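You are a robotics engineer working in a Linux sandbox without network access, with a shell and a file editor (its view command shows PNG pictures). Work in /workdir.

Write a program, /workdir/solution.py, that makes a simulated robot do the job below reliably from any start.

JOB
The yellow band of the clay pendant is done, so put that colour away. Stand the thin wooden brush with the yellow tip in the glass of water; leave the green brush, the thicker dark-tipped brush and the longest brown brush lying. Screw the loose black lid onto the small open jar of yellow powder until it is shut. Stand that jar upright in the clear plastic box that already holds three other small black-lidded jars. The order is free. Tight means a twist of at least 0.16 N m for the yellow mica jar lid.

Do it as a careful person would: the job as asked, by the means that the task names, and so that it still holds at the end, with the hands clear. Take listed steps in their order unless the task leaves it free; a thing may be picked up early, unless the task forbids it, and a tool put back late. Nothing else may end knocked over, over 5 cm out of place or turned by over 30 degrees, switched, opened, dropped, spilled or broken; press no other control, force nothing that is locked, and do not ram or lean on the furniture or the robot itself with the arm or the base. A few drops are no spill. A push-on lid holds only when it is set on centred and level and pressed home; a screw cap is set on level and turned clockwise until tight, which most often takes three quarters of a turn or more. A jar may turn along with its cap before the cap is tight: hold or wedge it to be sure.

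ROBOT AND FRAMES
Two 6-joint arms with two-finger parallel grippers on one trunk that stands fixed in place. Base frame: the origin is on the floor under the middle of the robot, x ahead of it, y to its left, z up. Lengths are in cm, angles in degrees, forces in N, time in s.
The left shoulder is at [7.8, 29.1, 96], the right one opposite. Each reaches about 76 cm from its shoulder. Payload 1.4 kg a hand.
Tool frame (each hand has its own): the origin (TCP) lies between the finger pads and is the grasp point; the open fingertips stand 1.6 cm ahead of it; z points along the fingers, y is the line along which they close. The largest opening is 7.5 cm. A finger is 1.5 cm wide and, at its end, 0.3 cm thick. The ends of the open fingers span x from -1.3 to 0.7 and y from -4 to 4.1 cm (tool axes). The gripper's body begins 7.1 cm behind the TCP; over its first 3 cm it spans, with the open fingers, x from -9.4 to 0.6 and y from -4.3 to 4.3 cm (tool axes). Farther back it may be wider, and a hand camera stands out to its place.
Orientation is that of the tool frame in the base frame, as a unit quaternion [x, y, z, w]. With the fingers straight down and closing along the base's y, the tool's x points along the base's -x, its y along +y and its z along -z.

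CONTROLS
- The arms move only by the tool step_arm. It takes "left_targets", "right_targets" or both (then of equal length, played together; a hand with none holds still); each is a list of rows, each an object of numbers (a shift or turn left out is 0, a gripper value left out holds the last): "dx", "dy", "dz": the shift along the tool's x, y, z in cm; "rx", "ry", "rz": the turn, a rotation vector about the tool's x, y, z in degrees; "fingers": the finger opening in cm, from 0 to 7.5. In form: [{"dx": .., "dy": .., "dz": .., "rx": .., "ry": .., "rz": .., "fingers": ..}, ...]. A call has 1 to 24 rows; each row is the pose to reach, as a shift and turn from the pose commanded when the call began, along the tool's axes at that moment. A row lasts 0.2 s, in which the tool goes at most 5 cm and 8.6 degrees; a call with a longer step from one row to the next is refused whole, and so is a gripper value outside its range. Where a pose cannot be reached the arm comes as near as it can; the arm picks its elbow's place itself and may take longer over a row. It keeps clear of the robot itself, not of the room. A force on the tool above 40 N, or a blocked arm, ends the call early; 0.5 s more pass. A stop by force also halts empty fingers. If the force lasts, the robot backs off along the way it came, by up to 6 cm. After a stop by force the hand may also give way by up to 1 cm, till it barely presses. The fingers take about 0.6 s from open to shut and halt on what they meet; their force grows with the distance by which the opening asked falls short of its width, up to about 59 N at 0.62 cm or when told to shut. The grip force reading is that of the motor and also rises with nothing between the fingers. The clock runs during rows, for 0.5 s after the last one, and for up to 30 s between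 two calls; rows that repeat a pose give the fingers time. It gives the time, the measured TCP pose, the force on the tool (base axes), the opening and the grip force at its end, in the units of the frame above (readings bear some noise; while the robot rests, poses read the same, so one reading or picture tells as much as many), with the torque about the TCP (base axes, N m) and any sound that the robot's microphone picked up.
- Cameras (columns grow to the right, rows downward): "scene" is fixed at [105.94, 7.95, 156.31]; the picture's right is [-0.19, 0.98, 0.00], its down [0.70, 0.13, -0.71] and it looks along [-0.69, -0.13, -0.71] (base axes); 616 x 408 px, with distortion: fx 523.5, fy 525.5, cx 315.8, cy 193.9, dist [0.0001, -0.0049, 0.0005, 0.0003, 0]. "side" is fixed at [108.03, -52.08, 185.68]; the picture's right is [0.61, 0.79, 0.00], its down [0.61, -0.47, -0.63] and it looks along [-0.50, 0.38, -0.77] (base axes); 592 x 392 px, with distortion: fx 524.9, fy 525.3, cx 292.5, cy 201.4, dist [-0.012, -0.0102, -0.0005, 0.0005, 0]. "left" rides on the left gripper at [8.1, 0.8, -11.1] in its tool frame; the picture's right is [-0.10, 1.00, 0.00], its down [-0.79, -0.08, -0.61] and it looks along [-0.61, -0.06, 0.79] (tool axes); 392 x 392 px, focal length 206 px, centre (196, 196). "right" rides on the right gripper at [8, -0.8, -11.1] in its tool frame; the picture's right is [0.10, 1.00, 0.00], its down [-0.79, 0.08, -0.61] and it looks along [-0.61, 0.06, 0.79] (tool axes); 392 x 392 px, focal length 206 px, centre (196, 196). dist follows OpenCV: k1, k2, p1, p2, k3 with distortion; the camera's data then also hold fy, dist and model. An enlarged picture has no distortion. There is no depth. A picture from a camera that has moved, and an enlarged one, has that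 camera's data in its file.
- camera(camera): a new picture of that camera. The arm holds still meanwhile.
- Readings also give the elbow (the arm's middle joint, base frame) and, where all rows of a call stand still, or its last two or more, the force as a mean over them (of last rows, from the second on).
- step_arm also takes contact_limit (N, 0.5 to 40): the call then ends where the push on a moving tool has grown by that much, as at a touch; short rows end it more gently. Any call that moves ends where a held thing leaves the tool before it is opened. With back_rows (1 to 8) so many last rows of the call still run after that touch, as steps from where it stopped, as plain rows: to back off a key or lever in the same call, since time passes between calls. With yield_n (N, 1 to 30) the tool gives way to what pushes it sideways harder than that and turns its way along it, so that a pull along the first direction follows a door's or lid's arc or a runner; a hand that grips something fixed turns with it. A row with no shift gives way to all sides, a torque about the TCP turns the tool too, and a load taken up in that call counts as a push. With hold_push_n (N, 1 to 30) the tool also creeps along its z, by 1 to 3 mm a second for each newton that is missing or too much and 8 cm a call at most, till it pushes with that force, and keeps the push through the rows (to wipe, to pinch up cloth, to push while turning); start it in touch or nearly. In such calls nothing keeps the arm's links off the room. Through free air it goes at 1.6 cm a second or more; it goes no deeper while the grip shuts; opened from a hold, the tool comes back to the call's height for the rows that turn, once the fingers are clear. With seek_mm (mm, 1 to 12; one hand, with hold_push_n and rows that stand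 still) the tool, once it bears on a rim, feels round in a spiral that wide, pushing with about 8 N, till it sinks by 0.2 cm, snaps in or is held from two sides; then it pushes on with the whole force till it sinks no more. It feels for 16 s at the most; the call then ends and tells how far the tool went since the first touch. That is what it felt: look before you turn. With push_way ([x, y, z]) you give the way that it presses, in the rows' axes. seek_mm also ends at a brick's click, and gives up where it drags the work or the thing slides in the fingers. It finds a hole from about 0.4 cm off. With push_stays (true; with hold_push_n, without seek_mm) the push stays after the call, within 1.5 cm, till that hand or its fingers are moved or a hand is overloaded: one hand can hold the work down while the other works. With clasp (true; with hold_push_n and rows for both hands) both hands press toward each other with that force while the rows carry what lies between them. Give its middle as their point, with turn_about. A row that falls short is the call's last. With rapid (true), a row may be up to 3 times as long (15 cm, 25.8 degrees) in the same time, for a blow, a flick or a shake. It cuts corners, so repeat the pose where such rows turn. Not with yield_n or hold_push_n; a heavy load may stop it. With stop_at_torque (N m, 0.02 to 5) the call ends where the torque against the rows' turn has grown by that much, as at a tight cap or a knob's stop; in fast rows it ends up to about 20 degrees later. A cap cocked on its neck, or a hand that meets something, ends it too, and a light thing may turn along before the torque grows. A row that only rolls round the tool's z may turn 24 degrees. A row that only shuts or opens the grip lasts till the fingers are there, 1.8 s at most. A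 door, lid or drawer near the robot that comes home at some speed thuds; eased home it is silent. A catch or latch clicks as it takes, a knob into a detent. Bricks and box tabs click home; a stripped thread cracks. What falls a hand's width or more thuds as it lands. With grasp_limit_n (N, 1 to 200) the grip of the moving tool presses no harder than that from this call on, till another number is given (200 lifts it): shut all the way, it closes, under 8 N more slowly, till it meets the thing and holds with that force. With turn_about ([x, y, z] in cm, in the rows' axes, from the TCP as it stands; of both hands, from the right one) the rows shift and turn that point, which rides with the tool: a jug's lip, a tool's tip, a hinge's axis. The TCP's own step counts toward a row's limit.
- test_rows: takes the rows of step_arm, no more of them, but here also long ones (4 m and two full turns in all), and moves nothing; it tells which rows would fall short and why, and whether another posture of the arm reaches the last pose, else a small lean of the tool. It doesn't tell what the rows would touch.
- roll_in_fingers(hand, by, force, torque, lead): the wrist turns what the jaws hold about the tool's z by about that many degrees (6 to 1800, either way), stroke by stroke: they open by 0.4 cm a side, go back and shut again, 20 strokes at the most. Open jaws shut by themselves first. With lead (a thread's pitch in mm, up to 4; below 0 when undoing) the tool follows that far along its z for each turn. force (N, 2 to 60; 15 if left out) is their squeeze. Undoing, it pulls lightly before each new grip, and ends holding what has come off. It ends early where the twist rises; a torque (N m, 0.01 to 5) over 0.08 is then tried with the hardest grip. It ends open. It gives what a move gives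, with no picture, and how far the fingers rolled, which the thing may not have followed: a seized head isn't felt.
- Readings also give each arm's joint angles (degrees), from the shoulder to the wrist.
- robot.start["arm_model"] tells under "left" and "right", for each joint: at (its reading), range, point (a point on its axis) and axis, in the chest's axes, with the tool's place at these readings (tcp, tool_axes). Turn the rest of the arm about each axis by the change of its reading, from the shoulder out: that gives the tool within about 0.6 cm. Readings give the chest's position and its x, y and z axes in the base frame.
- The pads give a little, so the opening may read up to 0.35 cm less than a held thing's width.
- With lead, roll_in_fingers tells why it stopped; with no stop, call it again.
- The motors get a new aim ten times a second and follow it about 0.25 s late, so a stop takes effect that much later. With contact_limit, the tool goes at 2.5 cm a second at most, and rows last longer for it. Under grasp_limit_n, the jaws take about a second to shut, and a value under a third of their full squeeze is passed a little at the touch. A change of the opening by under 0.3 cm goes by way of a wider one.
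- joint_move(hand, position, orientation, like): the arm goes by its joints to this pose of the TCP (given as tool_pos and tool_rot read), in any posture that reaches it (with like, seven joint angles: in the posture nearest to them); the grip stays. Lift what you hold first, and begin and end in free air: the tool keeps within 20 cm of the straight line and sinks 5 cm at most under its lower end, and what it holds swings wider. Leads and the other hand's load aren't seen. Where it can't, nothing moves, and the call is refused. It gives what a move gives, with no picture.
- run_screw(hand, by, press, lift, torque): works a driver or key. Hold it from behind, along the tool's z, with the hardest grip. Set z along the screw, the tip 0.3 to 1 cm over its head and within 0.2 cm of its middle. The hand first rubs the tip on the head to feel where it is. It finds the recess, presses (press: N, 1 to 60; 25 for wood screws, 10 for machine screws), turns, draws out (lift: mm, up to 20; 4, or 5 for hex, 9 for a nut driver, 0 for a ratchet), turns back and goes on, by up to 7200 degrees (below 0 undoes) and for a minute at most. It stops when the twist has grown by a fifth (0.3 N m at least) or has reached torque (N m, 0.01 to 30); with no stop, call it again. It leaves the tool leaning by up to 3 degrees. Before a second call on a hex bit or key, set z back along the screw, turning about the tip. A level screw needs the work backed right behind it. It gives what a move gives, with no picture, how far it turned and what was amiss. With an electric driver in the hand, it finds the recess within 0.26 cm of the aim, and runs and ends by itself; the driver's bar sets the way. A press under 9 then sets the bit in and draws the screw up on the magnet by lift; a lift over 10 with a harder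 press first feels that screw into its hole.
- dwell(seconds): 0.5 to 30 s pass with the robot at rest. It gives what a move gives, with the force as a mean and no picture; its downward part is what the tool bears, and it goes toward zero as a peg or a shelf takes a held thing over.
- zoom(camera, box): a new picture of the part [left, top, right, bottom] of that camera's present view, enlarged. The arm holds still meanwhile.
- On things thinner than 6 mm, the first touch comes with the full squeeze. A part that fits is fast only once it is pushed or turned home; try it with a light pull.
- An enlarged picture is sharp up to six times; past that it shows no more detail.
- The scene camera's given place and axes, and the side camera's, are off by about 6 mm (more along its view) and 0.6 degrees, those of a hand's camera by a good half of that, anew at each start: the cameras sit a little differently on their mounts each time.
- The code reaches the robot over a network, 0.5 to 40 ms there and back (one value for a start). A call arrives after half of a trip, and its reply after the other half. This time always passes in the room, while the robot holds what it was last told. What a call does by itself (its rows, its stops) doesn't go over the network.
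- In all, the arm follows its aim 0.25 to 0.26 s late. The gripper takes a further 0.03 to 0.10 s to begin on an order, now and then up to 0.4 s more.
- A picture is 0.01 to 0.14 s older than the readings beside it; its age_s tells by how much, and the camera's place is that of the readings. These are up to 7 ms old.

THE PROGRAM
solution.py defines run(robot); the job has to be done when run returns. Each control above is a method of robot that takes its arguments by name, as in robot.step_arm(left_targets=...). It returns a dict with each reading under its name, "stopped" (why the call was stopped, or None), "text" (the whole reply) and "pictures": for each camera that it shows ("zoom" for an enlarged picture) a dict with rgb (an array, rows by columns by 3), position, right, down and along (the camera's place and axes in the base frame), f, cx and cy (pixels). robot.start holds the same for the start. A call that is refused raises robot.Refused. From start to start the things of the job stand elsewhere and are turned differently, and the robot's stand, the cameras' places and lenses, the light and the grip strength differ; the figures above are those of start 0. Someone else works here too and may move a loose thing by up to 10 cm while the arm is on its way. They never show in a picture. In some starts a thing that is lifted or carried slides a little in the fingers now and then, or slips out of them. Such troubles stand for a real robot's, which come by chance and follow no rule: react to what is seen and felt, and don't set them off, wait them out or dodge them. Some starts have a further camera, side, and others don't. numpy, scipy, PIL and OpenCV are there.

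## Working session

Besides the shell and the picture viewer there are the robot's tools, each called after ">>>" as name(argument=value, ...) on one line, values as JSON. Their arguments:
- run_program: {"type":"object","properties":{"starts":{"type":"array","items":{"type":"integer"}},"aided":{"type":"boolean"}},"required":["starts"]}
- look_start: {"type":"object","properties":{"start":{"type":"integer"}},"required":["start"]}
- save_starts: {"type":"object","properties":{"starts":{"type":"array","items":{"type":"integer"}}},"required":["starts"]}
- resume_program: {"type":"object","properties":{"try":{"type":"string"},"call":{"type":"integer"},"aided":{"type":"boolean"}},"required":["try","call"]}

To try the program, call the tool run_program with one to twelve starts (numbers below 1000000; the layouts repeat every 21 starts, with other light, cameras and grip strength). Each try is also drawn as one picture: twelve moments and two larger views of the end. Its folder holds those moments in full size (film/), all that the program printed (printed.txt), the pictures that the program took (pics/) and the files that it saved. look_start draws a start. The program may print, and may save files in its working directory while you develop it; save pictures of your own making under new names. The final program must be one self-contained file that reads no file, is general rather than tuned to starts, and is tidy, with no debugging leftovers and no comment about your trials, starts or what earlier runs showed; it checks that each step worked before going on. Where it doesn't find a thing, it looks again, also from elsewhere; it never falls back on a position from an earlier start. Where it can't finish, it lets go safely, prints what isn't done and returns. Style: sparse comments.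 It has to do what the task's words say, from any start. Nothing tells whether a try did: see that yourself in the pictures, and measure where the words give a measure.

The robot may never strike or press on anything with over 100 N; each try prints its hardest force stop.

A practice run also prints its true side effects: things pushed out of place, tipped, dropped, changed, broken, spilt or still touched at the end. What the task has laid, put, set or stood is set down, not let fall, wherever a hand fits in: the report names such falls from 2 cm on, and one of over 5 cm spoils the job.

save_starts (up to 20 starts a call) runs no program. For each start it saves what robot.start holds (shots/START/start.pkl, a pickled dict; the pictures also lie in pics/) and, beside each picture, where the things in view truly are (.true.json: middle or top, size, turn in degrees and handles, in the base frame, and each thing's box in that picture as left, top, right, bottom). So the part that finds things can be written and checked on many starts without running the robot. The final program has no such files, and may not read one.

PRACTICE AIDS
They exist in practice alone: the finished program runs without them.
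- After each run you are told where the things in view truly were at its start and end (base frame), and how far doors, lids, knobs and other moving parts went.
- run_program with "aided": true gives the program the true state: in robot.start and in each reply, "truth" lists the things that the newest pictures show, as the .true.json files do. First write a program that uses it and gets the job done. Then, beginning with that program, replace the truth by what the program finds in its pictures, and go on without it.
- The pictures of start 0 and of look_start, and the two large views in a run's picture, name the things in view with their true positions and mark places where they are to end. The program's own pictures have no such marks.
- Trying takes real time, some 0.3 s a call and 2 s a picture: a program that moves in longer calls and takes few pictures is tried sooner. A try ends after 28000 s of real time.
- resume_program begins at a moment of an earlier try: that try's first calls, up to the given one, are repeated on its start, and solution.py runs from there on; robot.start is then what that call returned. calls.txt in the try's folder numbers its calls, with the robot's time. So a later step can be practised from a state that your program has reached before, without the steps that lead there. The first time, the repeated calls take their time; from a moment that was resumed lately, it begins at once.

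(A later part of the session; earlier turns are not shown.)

```bash
cd /workdir && ls && wc -l src/*.py *.py
```

```text
aid.py
an3.py
an4.py
an5.py
an6.py
an7.py
an8.py
an9.py
base.py
build.py
cal.py
devwrap.py
dlog.py
ds.py
e1.py
e2.py
e3.py
e4.py
e5.py
e6.py
exp1.py
exp2.py
exp3.py
exp4.py
mont.py
off.py
pics
rc.py
runs
sfm.py
shots
solution.py
src
start0
t1.py
t2.py
t3.py
t4.py
t5.py
t6.py
t_cal.py
tmp
tr.py
    67 src/p1_base.py
   258 src/p2_arm.py
   299 src/p3_view.py
    75 src/p4_find.py
    78 src/p5_room.py
   161 src/p6_things.py
   488 src/p7_job.py
    47 aid.py
    11 an3.py
    11 an4.py
    36 an5.py
    22 an6.py
    23 an7.py
    18 an8.py
    26 an9.py
   103 base.py
     7 build.py
   146 cal.py
    48 devwrap.py
     4 dlog.py
    39 ds.py
    38 e1.py
    66 e2.py
    37 e3.py
    76 e4.py
    38 e5.py
    34 e6.py
    10 exp1.py
    17 exp2.py
    14 exp3.py
    16 exp4.py
    15 mont.py
    43 off.py
    10 rc.py
    89 sfm.py
  1573 solution.py
     8 t1.py
    24 t2.py
    14 t3.py
    17 t4.py
    22 t5.py
    25 t6.py
    25 t_cal.py
    13 tr.py
  4191 total
```

```bash
cd /workdir && cat src/p1_base.py src/p2_arm.py
```

```text
"""Put the yellow colour away: lid onto the jar, jar into the clear box, brush into the water glass.

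Lengths are in cm, angles in degrees, all places in the base frame.
"""
import itertools

import cv2
import numpy as np
from scipy.spatial.transform import Rotation

UP = np.array([0.0, 0.0, 1.0])
WORKTOP = 80.0                      # nominal; the survey measures it
AREA = (22.0, 78.0, -46.0, 46.0)    # part of the worktop that is searched: x from, to, y from, to
THREAD_PITCH = 0.33


class Trouble(Exception):
    """A step did not work."""


def turn(vector):
    return Rotation.from_rotvec(vector, degrees=True).as_matrix()


def turn_of(matrix):
    return Rotation.from_matrix(matrix).as_rotvec(degrees=True)


def orthonormal(matrix):
    u, _, v = np.linalg.svd(matrix)
    return u @ v


def unit(v):
    return v / np.linalg.norm(v, axis=-1, keepdims=True)


def heading(angle):
    a = np.radians(angle)
    return np.stack([np.cos(a), np.sin(a), 0 * a], -1)


def bearing(v):
    return float(np.degrees(np.arctan2(v[1], v[0])))


def wrap(angle):
    return (angle + 180) % 360 - 180


def at_height(p, z):
    return np.array([p[0], p[1], z], float)


def apart(a, b):
    return float(np.hypot(a[0] - b[0], a[1] - b[1]))


def attitude(yaw, tilt=0.0):
    """Fingers down, then swung forward by tilt; forward is the side away from the hand's camera."""
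    return turn([0, 0, yaw]) @ turn([0, -tilt, 0]) @ np.diag([-1.0, 1.0, -1.0])


def skew(v):
    return np.cross(np.eye(3), v[..., None, :])


# ---------------------------------------------------------------- arms

class Chain:
    """Kinematics of one arm, as its motors read it and as it truly stands."""

    JOINTS = [0, 1, 3, 4, 5, 6]
    HOME = np.array([0.0, 20, 85, 75, 90, 0])
    # spread of: six joint zeros, wrist sag (2), mounting place, camera place, camera turn
    SPREAD = np.array([0.7, 0.15, 0.15, 4, 3, 3] + [0.15] * 2 + [0.2] * 3 + [0.06] * 3 + [0.3] * 3)

    def __init__(self, start, side):
        model, chest = start["arm_model"][side], np.array(start["chest position"])
        self.zero = np.array(model["at"])[self.JOINTS]
        self.limits = np.array(model["range"])[self.JOINTS]
        self.points = np.array(model["point"])[self.JOINTS] + chest
        self.axes = unit(np.array(model["axis"])[self.JOINTS])
        self.tcp = np.array(model["tcp"]) + chest
        self.tool = orthonormal(np.array(model["tool_axes"]).T)
        self.set_errors(np.zeros(len(self.SPREAD)))

    def read(self, q):
        """Tool place, axes, Jacobian (per degree) and joint points for these joint angles."""
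        R, t, axes, points = np.eye(3), np.zeros(3), [], []
        for axis, point, angle in zip(self.axes, self.points, np.radians(q - self.zero)):
            axes.append(R @ axis)
            points.append(R @ point + t)
            M = cv2.Rodrigues(axis * angle)[0]
            t, R = R @ (point - M @ point) + t, R @ M
        p, axes, points = R @ self.tcp + t, np.array(axes), np.array(points)
        return p, R @ self.tool, np.vstack([np.radians(np.cross(axes, p - points)).T, axes.T]), points

    def _bent(self, q):
        p, _, J, points = self.read(q)
        weight = np.cross(0.62 * points[5] + 0.38 * p - points[3:5], -0.11 * UP)
        sag = (weight * J[3:, 3:5].T).sum(1) * (self.errors[6:8] + [0.4, 0.25])
        return q + self.errors[:6] + np.r_[0, 0, 0, sag, 0]

    def set_errors(self, errors):
        self.errors = errors
        self.shift = self.read(self.HOME)[0] - self.read(self._bent(self.HOME))[0] + errors[8:11] - 0.15 * UP

    def true(self, q):
        p, R, J, points = self.read(self._bent(q))
        return p + self.shift, R, J, points + self.shift

    def solve(self, p, R, q, model=None):
        """Joint angles for a pose, and their least distance from a limit (negative: out of reach)."""
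        q, weight = q.astype(float), np.array([1, 1, 1, 0.4, 0.4, 0.4])
        for _ in range(30):
            here, axes, J, _ = (model or self.true)(q)
            miss = np.r_[p - here, np.degrees(cv2.Rodrigues(R @ axes.T)[0][:, 0])] * weight
            if np.abs(miss).max() < 0.003:
                return q, self.margin(q)
            J = J * weight[:, None]
            step = np.linalg.solve(J.T @ J + 1e-4 * np.eye(6), J.T @ miss)
            q = q + step * min(1, 25 / np.abs(step).max())
        return q, -90.0

    def margin(self, q):
        both = np.array([q, q + self.errors[:6]])
        return float(min((both - self.limits[:, 0]).min(), (self.limits[:, 1] - both).min()))

    def posture(self, p, R):
        """Like solve, from a guess with the elbow up."""
        inward = np.sign(self.axes[0][2])
        azimuth = bearing(p - self.points[0])
        roll = wrap(bearing(np.cross(R[:, 1], UP)) - azimuth)
        return self.solve(p, R, np.array([inward * azimuth, 35, 75, 60, 90, -inward * roll]))


def eased(length, speed):
    """Fractions of a way that is gone in steps of speed at the most, ever smaller toward its end."""
    steps = [0.04, 0.08, 0.14, 0.24]
    while sum(steps) < length:
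        steps.append(min(1.7 * steps[-1], speed))
    return np.cumsum(steps[::-1]) / sum(steps)


class Arm:
    """Moves one hand in true poses, making up for the joints' friction."""

    LAG = np.array([0.18, 0.78, 0.28, 0.25, 0.24, 0.3])
    SAG = np.array([0.0, 0.03, -0.15, 0.12, 0.0, 0.0])

    def __init__(self, robot, side):
        self.robot, self.side = robot, side
        self.chain = Chain(robot.start, side)
        self.take(robot.start)
        self.aim = self.q + self.SAG
        picture = robot.start["pictures"][side]
        p, R = self.chain.read(self.q)[:2]
        self.eye = R.T @ (np.array(picture["position"]) - p)
        self.eye_axes = R.T @ camera_axes(picture)

    def take(self, reply):
        side = self.side
        rough = np.array(reply[side + "_joint angles"], float)[Chain.JOINTS]
        p, R, J, _ = self.chain.read(rough)
        weight = np.array([5, 5, 5, 0.3, 0.3, 0.3])
        miss = np.r_[reply[side + "_tool_pos"] - p, turn_of(Rotation.from_quat(reply[side + "_tool_rot"]).as_matrix() @ R.T)]
        J = J * weight[:, None]
        self.q = rough + np.linalg.solve(J.T @ J + 0.2 * np.eye(6), J.T @ (miss * weight))
        self.gap = reply[side + "_finger_gap"]
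        self.force = np.array(reply.get(side + "_mean force", reply[side + "_force"]), float)
        self.torque = np.array(reply[side + "_wrist_torque"], float)
        self.stopped = reply["stopped"]

    @property
    def p(self):
        return self.chain.true(self.q)[0]

    @property
    def R(self):
        return self.chain.true(self.q)[1]

    def _rows_between(self, a, b):
        (p0, R0), (p1, R1) = self.chain.read(a)[:2], self.chain.read(b)[:2]
        return int(max(np.linalg.norm(p1 - p0) / 4.2, np.linalg.norm(turn_of(R0.T @ R1)) / 8.0)) + 1

    def command(self, aims, fingers=None, **options):
        """Play joint aims as rows; returns whether they ran to their end."""
        aims = [q for a, b in zip([self.aim] + aims, aims) for q in np.linspace(a, b, self._rows_between(a, b) + 1)[1:]]
        for first in range(0, len(aims), 24):
            p0, R0 = self.chain.read(self.aim)[:2]
            rows = []
            for q in aims[first:first + 24]:
                p, R = self.chain.read(q)[:2]
                values = np.r_[R0.T @ (p - p0), turn_of(R0.T @ R)]
                rows.append(dict(zip(("dx", "dy", "dz", "rx", "ry", "rz"), map(float, values))))
                if fingers is not None:
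                    rows[-1]["fingers"] = float(fingers)
            self.take(self.robot.step_arm(**{self.side + "_targets": rows}, **options))
            lag = np.clip(q - self.q - self.SAG, -self.LAG - 0.3, self.LAG + 0.3)
            self.aim = self.q + self.SAG + (0 if self.stopped or "hold_push_n" in options else lag)
            if self.stopped:
                return False
        return True

    def follow(self, postures, fingers=None, **options):
        """Run through postures, each joint's aim leading it by its friction lag."""
        lag, last, aims = self.aim - self.q - self.SAG, self.q, []
        wanted = 0 * lag
        for k, q in enumerate(postures):
            ahead = postures[min(k + 3, len(postures) - 1)] - last
            wanted = np.where(np.abs(ahead) > 0.06, np.sign(ahead) * self.LAG, wanted)
            lag = lag + np.clip(wanted - lag, -0.7 * self.LAG, 0.7 * self.LAG)
            aims.append(q + lag + self.SAG)
            last = q
        return self.command(aims, fingers, **options)

    def trim(self, p, R, within):
        """Correct the hand's place; the shoulder, which sticks most, is spared where that tilts the hand little."""
        weight = np.array([1, 1, 1, 0.1, 0.1, 0.1])
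        for _ in range(8):
            here, axes, J, _ = self.chain.true(self.q)
            miss = np.r_[p - here, turn_of(R @ axes.T)]
            if np.linalg.norm(miss[:3]) < within and np.linalg.norm(miss[3:]) < 1.5:
                return
            step = np.linalg.lstsq(J * weight[:, None] * [1, 0, 1, 1, 1, 1], miss * weight, rcond=None)[0]
            if np.linalg.norm((miss - J @ step)[3:]) > 1.0:
                step = np.linalg.solve(J.T @ J + 1e-4 * np.eye(6), J.T @ miss)
            if not self.follow([self.q + s * step for s in (0.3, 0.6, 0.8, 0.9)]):
                raise Trouble(f"the {self.side} hand was stopped: {self.stopped}")

    def line(self, p, R, speed):
        """Postures along the straight way to a pose, slowing at its end; speed is in cm a row."""
        p0, R0 = self.p, self.R
        swing = turn_of(R0.T @ R)
        postures, q = [], self.q
        for s in eased(max(np.linalg.norm(p - p0), np.linalg.norm(swing) * max(speed / 6.5, 0.25)), speed):
            q, margin = self.chain.solve(p0 + s * (p - p0), R0 @ turn(s * swing), q)
            if margin < min(0.5, self.chain.margin(self.q) - 0.5):
                raise Trouble(f"the {self.side} hand cannot reach {np.round(p, 1)}")
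            postures.append(q)
        return postures

    def move(self, p, R=None, fingers=None, speed=2.0, within=None):
        """Go straight to a pose; with within (cm), correct until the hand is that near."""
        R = self.R if R is None else R
        if not self.follow(self.line(p, R, speed), fingers):
            raise Trouble(f"the {self.side} hand was stopped: {self.stopped}")
        if within:
            self.trim(p, R, within)

    def swing(self, p, R, fingers=None):
        """Go to a pose in free air by turning the joints evenly."""
        goal, margin = self.chain.posture(p, R)
        if margin < 0.5:
            raise Trouble(f"the {self.side} hand cannot reach {np.round(p, 1)}")
        poses = [self.chain.read(q)[:2] for q in np.linspace(self.q, goal, 13)]
        steps = [max(np.linalg.norm(b[0] - a[0]) / 3.2, np.linalg.norm(turn_of(a[1].T @ b[1])) / 6.5)
                 for a, b in zip(poses, poses[1:])]
        postures = np.linspace(self.q, goal, int(np.ceil(12 * max(steps))) + 1)[1:]
        if len(postures) and not self.follow(list(postures), fingers):
            raise Trouble(f"the {self.side} hand was stopped: {self.stopped}")

    def screw(self, p, R, point, angle, step=7.0, **options):
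        """Turn the hand clockwise from the pose p, R about its z through point; returns the angle that it went."""
        axis, postures, q = -R[:, 2], [], self.q
        for a in np.linspace(0, angle, int(np.ceil(abs(angle) / step)) + 1)[1:]:
            M = turn(-a * axis)
            q, margin = self.chain.solve(point + M @ (p - point) - a / 360 * THREAD_PITCH * axis, M @ R, q)
            if margin < 1:
                break
            postures.append(q)
        if postures:
            self.follow(postures, **options)
        went = np.degrees(np.arctan2(np.cross(self.R[:, 1], R[:, 1]) @ axis, self.R[:, 1] @ R[:, 1]))
        return angle / 2 + wrap(went - angle / 2)

    def reaches(self, p, R):
        return apart(p, self.chain.points[0]) < 75 and self.chain.posture(p, R)[1] > 2.5

    def leaning(self, p, R):
        """R, leant away from the shoulder no more than it takes to reach p."""
        axis = unit(np.cross(p - self.chain.points[0], UP))
        for tilt in range(0, 62, 2):
            if self.reaches(p, turn(tilt * axis) @ R):
                return turn(tilt * axis) @ R
        raise Trouble(f"the {self.side} hand cannot reach {np.round(p, 1)}")

    def grip(self, fingers, force=None):
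        options = {} if force is None else {"grasp_limit_n": force}
        self.command([self.aim] * 2, fingers, **options)

    def relax(self):
        """Take back what the command presses with."""
        self.command([self.q + self.SAG] * 2)

    def rest(self, seconds=0.5):
        self.take(self.robot.dwell(seconds=seconds))

    def mount(self, view):
        """Give a picture of this hand the camera's true place."""
        p, R = self.chain.true(view.q)[:2]
        view.C = p + R @ (self.eye + self.chain.errors[11:14])
        view.R = R @ turn(self.chain.errors[14:17]) @ self.eye_axes
        view.tool = p, R

    def look(self, box=None):
        if box is None:
            picture = self.robot.camera(camera=self.side)["pictures"][self.side]
        else:
            picture = self.robot.zoom(camera=self.side, box=[int(b) for b in box])["pictures"]["zoom"]
        view = View(picture)
        view.q, view.arm = self.q, self
        self.mount(view)
        view.hide_gripper(self.gap)
        return view

    def look_at(self, point, radius):
        """An enlarged picture of a ball of that radius."""
        view = View(self.robot.start["pictures"][self.side])
        view.q = self.q
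        self.mount(view)
        return self.look(view.box_around(point, radius))
```

```bash
cd /workdir && cat src/p3_view.py src/p4_find.py src/p5_room.py
```

```text
# ---------------------------------------------------------------- pictures

def camera_axes(picture):
    return orthonormal(np.array([picture["right"], picture["down"], picture["along"]], float).T)


class View:
    """A picture with its pinhole camera; mask marks the pixels that show the room."""

    def __init__(self, picture):
        self.rgb = np.asarray(picture["rgb"], np.uint8)
        self.C, self.R = np.array(picture["position"], float), camera_axes(picture)
        self.f, self.c = float(picture["f"]), np.array([picture["cx"], picture["cy"]]) - 0.5
        self.mask = np.full(self.rgb.shape[:2], 255, np.uint8)
        self.arm = None

    def pixel(self, points):
        x = (np.asarray(points, float) - self.C) @ self.R
        return x[..., :2] / np.maximum(x[..., 2:], 1e-2) * self.f + self.c

    def ray(self, pixels):
        n = (np.asarray(pixels, float) - self.c) / self.f
        return np.concatenate([n, np.ones_like(n[..., :1])], -1) @ self.R.T

    def on_level(self, pixels, z):
        ray = self.ray(pixels)
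        return self.C + ray * ((z - self.C[2]) / ray[..., 2])[..., None]

    def scale(self, point):
        """Pixels to the cm at a point."""
        return self.f / max((point - self.C) @ self.R[:, 2], 1.0)

    def sample(self, image, pixels):
        flat = np.clip(pixels, -9, 3e4).astype(np.float32).reshape(-1, pixels.shape[-2], 2)
        values = cv2.remap(image, flat[..., 0], flat[..., 1], cv2.INTER_LINEAR)
        return values.reshape(pixels.shape[:-1] + image.shape[2:])

    def shows(self, pixels):
        return self.sample(self.mask, pixels) > 250

    def box_around(self, point, radius):
        size = np.array(self.rgb.shape[1::-1], float)
        reach = np.ptp(self.pixel(point + radius * np.vstack([np.eye(3), -np.eye(3)])), axis=0)
        span = size * np.clip((reach / size).max(), 1 / 6, 1)
        corner = np.clip(self.pixel(point) - span / 2, 0, size - span)
        return [int(v) for v in np.r_[corner, corner + span]]

    def hide(self, points):
        outline = cv2.convexHull(np.clip(self.pixel(points), -9000, 9000).astype(np.int32))
        cv2.fillConvexPoly(self.mask, outline, 0)

    def hide_gripper(self, gap):
        p, R = self.tool
        finger = np.array([(0.8, -0.12, 1.72), (0.8, 0.5, 1.72), (-0.2, -0.12, 1.72), (0.9, 2.9, -6), (0.9, -0.12, -6),
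                           (-9, -0.12, -6), (-9, 2.9, -6)]) + [0, gap / 2, 0]
        body = np.array(list(itertools.product((-10, 0.6), (-7, 7), (-5.5, -12))))
        for part in (finger, finger * [1, -1, 1], body):
            self.hide(part @ R.T + p)

    def top(self, z, grid):
        """The picture laid onto the level z, and where it is valid."""
        onto = np.array([[0, 1 / grid.res, grid.x], [1 / grid.res, 0, grid.y], [0, 0, z]]) - np.outer(self.C, UP)
        H = np.array([[self.f, 0, self.c[0]], [0, self.f, self.c[1]], [0, 0, 1]]) @ self.R.T @ onto
        size = grid.shape[::-1]
        rgb = cv2.warpPerspective(self.rgb, H, size, flags=cv2.INTER_CUBIC | cv2.WARP_INVERSE_MAP,
                                  borderMode=cv2.BORDER_REPLICATE)
        valid = cv2.warpPerspective(self.mask, H, size, flags=cv2.INTER_NEAREST | cv2.WARP_INVERSE_MAP) > 0
        depth = H[2, 0] * np.arange(size[0]) + H[2, 1] * np.arange(size[1])[:, None] + H[2, 2]
        return rgb, valid & (depth > 1) & (self.f ** 2 * (self.C[2] - z) > 12 * depth ** 3)


class Grid:
    """A raster over the worktop: rows run along x, columns along y, res cells to the cm."""

    def __init__(self, res, area=AREA):
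        self.res, self.x, self.y = res, area[0], area[2]
        self.shape = int((area[1] - area[0]) * res) + 1, int((area[3] - area[2]) * res) + 1

    @classmethod
    def around(cls, p, radius, res):
        return cls(res, (p[0] - radius, p[0] + radius, p[1] - radius, p[1] + radius))

    def place(self, row, column, z):
        row, column = np.broadcast_arrays(row, column)
        return np.stack([self.x + row / self.res, self.y + column / self.res, np.full(row.shape, float(z))], -1)

    def places(self, z):
        return self.place(np.arange(self.shape[0])[:, None], np.arange(self.shape[1]), z)

    def sample(self, image, points):
        cells = ((points[..., :2] - [self.x, self.y]) * self.res).astype(np.float32).reshape(-1, points.shape[-2], 2)
        values = cv2.remap(image, cells[..., 1], cells[..., 0], cv2.INTER_LINEAR)
        return values.reshape(points.shape[:-1] + image.shape[2:])


class Overhead:
    """The fixed scene camera; its enlarged pictures are joined into one sharp view."""

    def __init__(self, robot):
        self.robot = robot
        given = View(robot.start["pictures"]["scene"])
        self.C, self.R = given.C, given.R

    def look(self, area=AREA, detail=18.0, height=8.0):
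        whole = self.robot.camera(camera="scene")["pictures"]["scene"]
        view = View(whole)
        view.C, view.R = self.C, self.R
        size = np.array(view.rgb.shape[1::-1])
        spots = np.concatenate([Grid(1, area).places(z).reshape(-1, 3) for z in (WORKTOP, WORKTOP + height)])
        zoom = np.clip(detail / view.scale(spots.mean(0)), 1.5, 6)
        spots = np.clip(view.pixel(spots), 0, size - 1)
        tile = (size / zoom).astype(int)
        first = np.minimum(spots.min(0), size - tile)
        last = np.maximum(spots.max(0) - tile, first)
        counts = np.ceil((last - first) / (tile - 5)).astype(int) + 1
        tiles = []
        for corner in itertools.product(*(np.linspace(a, b, n).astype(int) for a, b, n in zip(first, last, counts))):
            if ((spots >= corner) & (spots <= corner + tile)).all(1).any():
                box = [int(v) for v in np.r_[corner, corner + tile]]
                tiles.append(View(self.robot.zoom(camera="scene", box=box)["pictures"]["zoom"]))
        self._join(view, tiles, whole.get("fy", whole["f"]))
        return view

    def look_at(self, p, radius, detail=24.0, height=5.0):
        return self.look((p[0] - radius, p[0] + radius, p[1] - radius, p[1] + radius), detail, height)

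    @staticmethod
    def _join(view, tiles, fy):
        f = tiles[0].f
        c = np.max([t.c * f / t.f for t in tiles], 0)
        size = tuple(int(v) for v in c + np.max([(t.rgb.shape[1::-1] - t.c) * f / t.f for t in tiles], 0))

        def lay(image, focal, centre, **options):
            k = f / np.asarray(focal)
            return cv2.warpAffine(image, np.c_[np.diag(k), c - k * centre], size, **options).astype(np.float32)

        whole = lay(view.rgb, (view.f, fy), view.c).max(2)
        total, weight = np.zeros(size[::-1] + (3,), np.float32), np.zeros(size[::-1], np.float32)
        for t in tiles:
            rgb = lay(t.rgb, (t.f, t.f), t.c, flags=cv2.INTER_CUBIC, borderMode=cv2.BORDER_REPLICATE)
            inner = cv2.distanceTransform(np.pad(t.mask[1:-1, 1:-1], 1), cv2.DIST_C, 3)
            inner, bright = lay(inner, (t.f, t.f), t.c) ** 3, rgb.max(2)
            both = (inner > 1) & (bright > 20) & (bright < 240) & (whole < 240)
            gain = np.median(whole[both] / bright[both]) if both.any() else 1.0
            total += rgb * (gain * inner)[..., None]
            weight += inner
        view.rgb = np.clip(total / np.maximum(weight, 1e-6)[..., None], 0, 255).astype(np.uint8)
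        view.mask, view.f, view.c = np.uint8(weight > 0) * 255, f, c


# ---------------------------------------------------------------- calibration

def place_camera(arm, views):
    """Measure where the hand's camera sits, from its open fingertips, which stay dark in all these views."""
    view, (p, R) = views[0], views[0].tool
    bright = np.sort([v.rgb.max(2) for v in views], 0)[-2].astype(np.float32)
    across, along = np.meshgrid(np.arange(-1.3, 1.3, 0.01), np.arange(-2, 1.6, 0.01))
    apex, spread, slopes = np.array([0.63, 0.0, 1.48]), arm.gap + 0.34, []
    for side in (-1, 1):
        plane = apex + np.stack([0.8 * along, side * spread / 2 + across, 0.6 * along], -1)
        patch = view.sample(bright, view.pixel(plane @ R.T + p))
        dark = patch < (np.percentile(patch[:60], 15) + np.median(patch[240:])) / 2
        labels = cv2.connectedComponents(np.uint8(dark))[1]
        finger = labels == np.bincount(labels[:30][dark[:30]]).argmax()
        end = np.flatnonzero(finger.sum(1) > 8).max()
        rows = slice(max(end - 15, 0), end + 1)
        ray = np.array([plane[end, 0, 0], plane[rows, :, 1][finger[rows]].mean(), plane[end, 0, 2]]) - R.T @ (view.C - p)
        slopes.append(ray / ray[2])
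    eye = apex - np.mean(slopes, 0) * spread / (slopes[1][1] - slopes[0][1])
    if np.linalg.norm(eye - arm.eye) > 1.8 or abs(slopes[1][0] - slopes[0][0]) > 0.012:
        return False
    arm.eye = eye
    return True


def features(view):
    grid = Grid(12)
    rgb, valid = view.top(WORKTOP + 0.7, grid)
    valid = cv2.erode(np.uint8(valid), np.ones((9, 9), np.uint8))
    x, y, w, h = cv2.boundingRect(valid)
    if min(w, h) < 30:
        return None
    sift = cv2.SIFT_create(nfeatures=2500, contrastThreshold=0.012, edgeThreshold=12, enable_precise_upscale=True)
    keys, looks = sift.detectAndCompute(cv2.cvtColor(rgb[y:y + h, x:x + w], cv2.COLOR_RGB2GRAY), valid[y:y + h, x:x + w])
    if len(keys) < 10:
        return None
    cells = np.array([k.pt for k in keys]) + [x, y]
    places = grid.place(cells[:, 1], cells[:, 0], WORKTOP + 0.7)
    return {"place": places, "ray": (view.pixel(places) - view.c) / view.f,
            "look": np.sqrt(looks / np.maximum(looks.sum(1, keepdims=True), 1)),
            "angle": np.array([k.angle for k in keys]), "size": np.array([k.size for k in keys])}


def matches(a, b, reach):
    likeness = a["look"] @ b["look"].T
    for axis in (0, 1):
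        likeness[np.abs(a["place"][:, axis, None] - b["place"][:, axis]) > reach] = 0
    i, j = np.arange(len(likeness)), likeness.argmax(1)
    best, mutual = likeness[i, j], likeness.argmax(0)[j] == i
    likeness[i, j] = 0
    good = (mutual & (1 - best < 0.6 * (1 - np.maximum(likeness.max(1), 0.7)))
            & (np.abs(wrap(a["angle"] - b["angle"][j])) < 25) & (np.abs(np.log(a["size"] / b["size"][j])) < 0.45))
    i, j = i[good], j[good]
    if len(i) >= 8:
        agree = cv2.findHomography(a["place"][i, :2], b["place"][j, :2], cv2.RANSAC, 2.0)[1]
        if agree is not None and agree.sum() >= 7:
            return zip(i[agree[:, 0] > 0], j[agree[:, 0] > 0])
    return []


def landmarks(views, reach):
    """Spots seen in several views: their rough places, and per sighting the view, the spot and the ray."""
    found, parent = [features(v) for v in views], {}

    def root(node):
        while parent.setdefault(node, node) != node:
            node = parent[node]
        return node

    for a, b in itertools.combinations([k for k, f in enumerate(found) if f], 2):
        for i, j in matches(found[a], found[b], reach):
            parent[root((a, i))] = root((b, j))
    tracks, places, sightings = {}, [], []
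    for node in list(parent):
        tracks.setdefault(root(node), []).append(node)
    for track in tracks.values():
        seen = {v for v, _ in track}
        if len(seen) == len(track) and (len(track) > 2 or 0 in seen):
            sightings += [(v, len(places), *found[v]["ray"][i]) for v, i in track]
            places.append(np.mean([found[v]["place"][i] for v, i in track], 0))
    if len(places) < 40:
        raise Trouble("the cameras see too little in common")
    sightings = np.array(sightings)
    return np.array(places), sightings[:, 0].astype(int), sightings[:, 1].astype(int), sightings[:, 2:]


def calibrate(views, arms, given, reach):
    """Bundle adjustment of the arms' errors and the scene camera (views[0], nominally at given).

    Returns the places of the landmarks that the scene camera confirms, and each view's count of good sightings.
    """
    X, of_view, of_spot, rays = landmarks(views, reach)
    n, m = len(views), len(Chain.SPREAD)
    own = m * len(arms)
    spread = np.r_[np.tile(Chain.SPREAD, len(arms)), [0.45] * 6, ([0.07] * 3 + [0.15] * 3) * (n - 1)]
    state = np.r_[np.concatenate([arm.chain.errors for arm in arms]), np.zeros(6 * n)]
    state[own:own + 6] = np.r_[views[0].C - given.C, turn_of(views[0].R @ given.R.T)]

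    def cameras(state):
        for k, arm in enumerate(arms):
            arm.chain.set_errors(state[k * m:(k + 1) * m].copy())
        views[0].C, views[0].R = given.C, given.R
        for view in views[1:]:
            view.arm.mount(view)
        extra = state[own:].reshape(n, 6)
        return np.array([v.C for v in views]) + extra[:, :3], turn(extra[:, 3:]) @ np.array([v.R for v in views])

    C, R = cameras(state)
    D = np.c_[np.zeros((6 * n, own)), np.eye(6 * n)]
    for k in range(own):
        C1, R1 = cameras(state + 0.1 * (np.arange(len(state)) == k))
        D[:, k] = np.c_[C1 - C, turn_of(R1 @ R.transpose(0, 2, 1))].ravel() / 0.1
    for step in range(24):
        C, R = cameras(state)
        sight = X[of_spot] - C[of_view]
        x = np.einsum("nji,nj->ni", R[of_view], sight)
        gain = np.linalg.norm(sight, axis=1)[:, None] / 0.04
        miss = (x[:, :2] / x[:, 2:] - rays) * gain
        J = np.concatenate([np.broadcast_to(np.eye(2), (len(x), 2, 2)), -x[:, :2, None] / x[:, 2:, None]], 2)
        J_spot = (J * (gain / x[:, 2:])[..., None]) @ R[of_view].transpose(0, 2, 1)
        J_view = np.concatenate([-J_spot, np.radians(J_spot @ skew(sight))], 2)
        slack = max(1.0, 4 * reach * 0.75 ** step)
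        weight = (1 / (slack + (miss ** 2).sum(1) / slack) ** 2)[:, None, None]
        W_view, W_spot = weight * J_view.transpose(0, 2, 1), weight * J_spot.transpose(0, 2, 1)
        H, g = np.zeros((n, n, 6, 6)), np.zeros((n, 6))
        V, h = np.tile(1e-3 * np.eye(3), (len(X), 1, 1)), np.zeros((len(X), 3))
        np.add.at(H, (of_view, of_view), W_view @ J_view)
        np.add.at(g, of_view, (W_view @ miss[..., None])[..., 0])
        np.add.at(V, of_spot, W_spot @ J_spot)
        np.add.at(h, of_spot, (W_spot @ miss[..., None])[..., 0])
        rise = X[:, 2] - np.median(X[:, 2])
        V[:, 2, 2] += 0.02 / (1 + rise ** 2)
        h[:, 2] += 0.02 * rise / (1 + rise ** 2)
        B = np.zeros((len(X), n, 6, 3))
        B[of_spot, of_view] = W_view @ J_spot
        B, V = B.reshape(len(X), 6 * n, 3), np.linalg.inv(V)
        BV, B = (M.transpose(1, 0, 2).reshape(6 * n, -1) for M in (B @ V, B))
        H = H.transpose(0, 2, 1, 3).reshape(6 * n, 6 * n) - BV @ B.T
        change = -np.linalg.solve(D.T @ H @ D + np.diag(spread ** -2.0), D.T @ (g.ravel() - BV @ h.ravel()) + state / spread ** 2)
        state = state + change
        X = X - (V @ (h + (B.T @ D @ change).reshape(-1, 3))[..., None])[..., 0]
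    for view, place, axes in zip(views, *cameras(state)):
        view.C, view.R = place, axes
    good = (miss ** 2).sum(1) < 6
    support = np.bincount(of_spot[good], minlength=len(X))
    confirmed = [s for s in of_spot[good & (of_view == 0)] if support[s] > 1]
    return X[confirmed], np.bincount(of_view[good], minlength=n)


# ---------------------------------------------------------------- outlines

def tones(view):
    """The picture on a scale on which dark and bright edges count alike."""
    if not hasattr(view, "tones"):
        view.tones = cv2.GaussianBlur(np.log(view.rgb.astype(np.float32) + 12), (0, 0), 0.7)
    return view.tones


def contrast(view, points, tangents, shifts, width):
    """How strong an edge the picture has along a curve, for each of the curve's shifts; and the part in view."""
    here = view.pixel(points)
    along = unit(view.pixel(points + 0.01 * tangents) - here)
    across = along[:, ::-1] * [1, -1] * max(width * view.scale(points.mean(0)), 0.9)
    pixels = view.pixel(points + shifts[:, None])
    step = np.linalg.norm(view.sample(tones(view), pixels + across) - view.sample(tones(view), pixels - across), axis=-1)
    seen = view.shows(pixels)
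    return (seen * step / (step + 0.5)).sum(1), seen.sum(1)


def ring(centre, radius, count=60, axes=np.eye(3)):
    angles = np.arange(count) * 360 / count
    return centre + radius * heading(angles) @ axes.T, heading(angles + 90) @ axes.T


def cylinder(view, top, radius, height, axes=np.eye(3), lid=True):
    """The edges that a view has of a cylinder: the upper rim (if lid), the near lower rim and both sides."""
    points, tangents = ring(top, radius, 60, axes)
    facing = ((points - top) * (view.C - points)).sum(1) > 0
    drop = -height * axes[:, 2]
    sides = points[facing != np.roll(facing, 1)]
    sides = np.concatenate([sides + s * drop for s in np.linspace(0.1, 0.9, 5)])
    return (np.concatenate([points[:60 * lid], points[facing] + drop, sides]),
            np.concatenate([tangents[:60 * lid], tangents[facing], np.tile(drop, (len(sides), 1))]))


def fit(view, edges, place, reach, depth=0.5):
    """Move place, by reach across the view and depth along it, until edges(place) lie best on the picture's edges."""
    along = unit(place - view.C)
    across = unit(np.cross(along, view.R[:, 1]))
    ways = np.array([across, np.cross(along, across), along])
    for step in (0.08, 0.025):
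        steps = [np.arange(-int(r / s), int(r / s) + 1) * s for r, s in ((reach, step), (reach, step), (depth, 2.5 * step))]
        shifts = np.stack(np.meshgrid(*steps), -1).reshape(-1, 3) @ ways
        total, count = contrast(view, *edges(view, place), shifts, 0.7 * step + 0.02)
        score = total / np.maximum(count, 0.7 * count.max() + 1)
        place, reach, depth = place + shifts[score.argmax()], 0.11, min(depth, 0.26)
    return place, float(score.max())


LID_RADIUS, LID_HEIGHT = 1.77, 1.45
JAR_RADIUS, JAR_HEIGHT, NECK_RADIUS = 1.73, 3.3, 1.56


def lid_edges(view, top, axes=np.eye(3)):
    return cylinder(view, top, LID_RADIUS, LID_HEIGHT, axes)


def jar_edges(view, top):
    parts = [ring(top, NECK_RADIUS), ring(top, 1.4), cylinder(view, top - 1.4 * UP, JAR_RADIUS, JAR_HEIGHT - 1.55, lid=False)]
    return [np.concatenate(p) for p in zip(*parts)]


def foot_edges(view, foot, axes):
    return cylinder(view, foot, JAR_RADIUS, 1.8, axes * [1, 1, 1])


CLOSED_HEIGHT = 3.62
GLASS_RADIUS, GLASS_HEIGHT, GLASS_DEPTH = 3.4, 7.6, 7.0
BOX_HEIGHT, BOX_SIZE = 3.6, np.array([15.9, 11.9])
BRUSH_RISE = 59
APEX = np.array([0.63, 0, 1.48])
RADIUS = {"lid": LID_RADIUS, "jar": LID_RADIUS, "glass": GLASS_RADIUS}
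HEIGHT = {"lid": LID_HEIGHT, "jar": JAR_HEIGHT, "glass": GLASS_HEIGHT}
ROD_HEIGHT = 0.45
# ---------------------------------------------------------------- obstacles

def hand_points(gap):
    """Points all over a hand with that opening, in its tool frame."""
    t, across, outer, side = (a.ravel() for a in np.meshgrid([0, 0.08, 0.18, 0.3, 0.45, 0.6, 0.8, 1], [0, 0.5, 1], [0, 1], [-1, 1]))
    fingers = np.stack([0.63 - 9.6 * t * across, side * (gap / 2 + outer * (0.3 + 2.6 * t)), 1.6 - 7.6 * t], -1)
    body = list(itertools.product((0.6, -4.4, -9.4), (-5.5, -2.7, 0, 2.7, 5.5), (-7.1, -10)))
    camera = list(itertools.product((3, 5, 6.7, 8.1, 9.5), (-2, 0, 2), (-9.7, -11.1, -12.5)))
    return np.concatenate([fingers, body, camera])


class Post:
    """What stands within radius of a level line or point, up to its height."""

    def __init__(self, ends, radius):
        self.ends, self.radius = np.reshape(ends, (-1, 3)), radius

    def clearance(self, points):
        way, offsets = (self.ends[-1] - self.ends[0])[:2], points[:, :2] - self.ends[0, :2]
        along = np.clip(offsets @ way / (way @ way + 1e-9), 0, 1)
        beside = np.linalg.norm(offsets - along[:, None] * way, axis=1) - self.radius
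        return np.hypot(np.maximum(beside, 0), np.maximum(points[:, 2] - self.ends[0, 2], 0)).min()


class Relief:
    """How high things stand on the worktop, from the levels at which the views agree."""

    STEP = 0.4

    def __init__(self, views, level):
        self.grid, self.level = Grid(5), level
        rises = np.arange(26) * self.STEP
        agreement = np.array([self._agreement(views, level + rise) for rise in rises])
        sure = agreement.max(0) > 0.2
        self.height = np.where(sure, rises[agreement.argmax(0)], 0).astype(np.float32)
        flat = cv2.morphologyEx(np.uint8(agreement[0] > np.maximum(agreement[2:].max(0), 0.25)), cv2.MORPH_OPEN, np.ones((3, 3)))
        self.worktop = cv2.fillConvexPoly(0 * flat, cv2.convexHull(cv2.findNonZero(flat)), 1)
        self.posts = {}
        self._layers = None

    def _agreement(self, views, z):
        total = np.zeros(self.grid.shape + (3,), np.float32)
        own, count = np.zeros((2,) + self.grid.shape, np.float32)
        for view in views:
            rgb, valid = view.top(z, self.grid)
            detail = cv2.GaussianBlur(np.log(rgb.astype(np.float32) + 12), (0, 0), 0.7)
            detail -= cv2.GaussianBlur(detail, (0, 0), 2.0)
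            valid = cv2.erode(np.uint8(valid), np.ones((5, 5)))
            detail *= (valid / np.sqrt(cv2.GaussianBlur((detail ** 2).sum(2), (0, 0), 1.7) + 0.03 ** 2))[..., None]
            total += detail
            own += (detail ** 2).sum(2)
            count += valid
        return cv2.GaussianBlur(((total ** 2).sum(2) - own) / (count * (count - 1) + 6), (0, 0), 1.7)

    def paint(self, points, width, height):
        cells = np.round((np.reshape(points, (-1, 3))[:, 1::-1] - [self.grid.y, self.grid.x]) * self.grid.res).astype(np.int32)
        cv2.polylines(self.height, [np.repeat(cells, 2, 0)], True, height, int(width * self.grid.res))
        self._layers = None

    def add(self, name, post):
        self.paint(post.ends, 2 * post.radius + 2, 0)
        self.posts[name] = post

    def crowding(self, points, but=()):
        """A cost for how near these points come to things; posts are the things whose shape is known."""
        if self._layers is None:
            self._layers = np.array([cv2.GaussianBlur(np.float32(self.height > 0.75 * rise + 0.1), (0, 0), (0.25 + 0.12 * rise) * self.grid.res)
                                     for rise in np.arange(36) * self.STEP])
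        cells = np.c_[(points[:, 2] - self.level) / self.STEP, (points[:, :2] - [self.grid.x, self.grid.y]) * self.grid.res]
        cost = self._layers[tuple(np.clip(np.round(cells).astype(int), 0, np.array(self._layers.shape) - 1).T)].sum()
        return float(cost) + sum(100 * np.exp(-post.clearance(points) / 0.4) for name, post in self.posts.items() if name not in but)

    def free_spots(self, radius):
        """Places with no raised thing within radius, well inside the worktop."""
        room = cv2.distanceTransform(np.pad(self.worktop & (self.height < 0.5), 1), cv2.DIST_L2, 5)[1:-1, 1:-1] / self.grid.res
        inside = cv2.distanceTransform(np.pad(self.worktop, 1), cv2.DIST_L2, 5)[1:-1, 1:-1] / self.grid.res
        spots = self.grid.places(self.level)[::4, ::4][((room > radius) & (inside > 3.5))[::4, ::4]]
        return [s for s in spots if all(post.clearance(s[None]) > radius + 0.5 for post in self.posts.values())]
```

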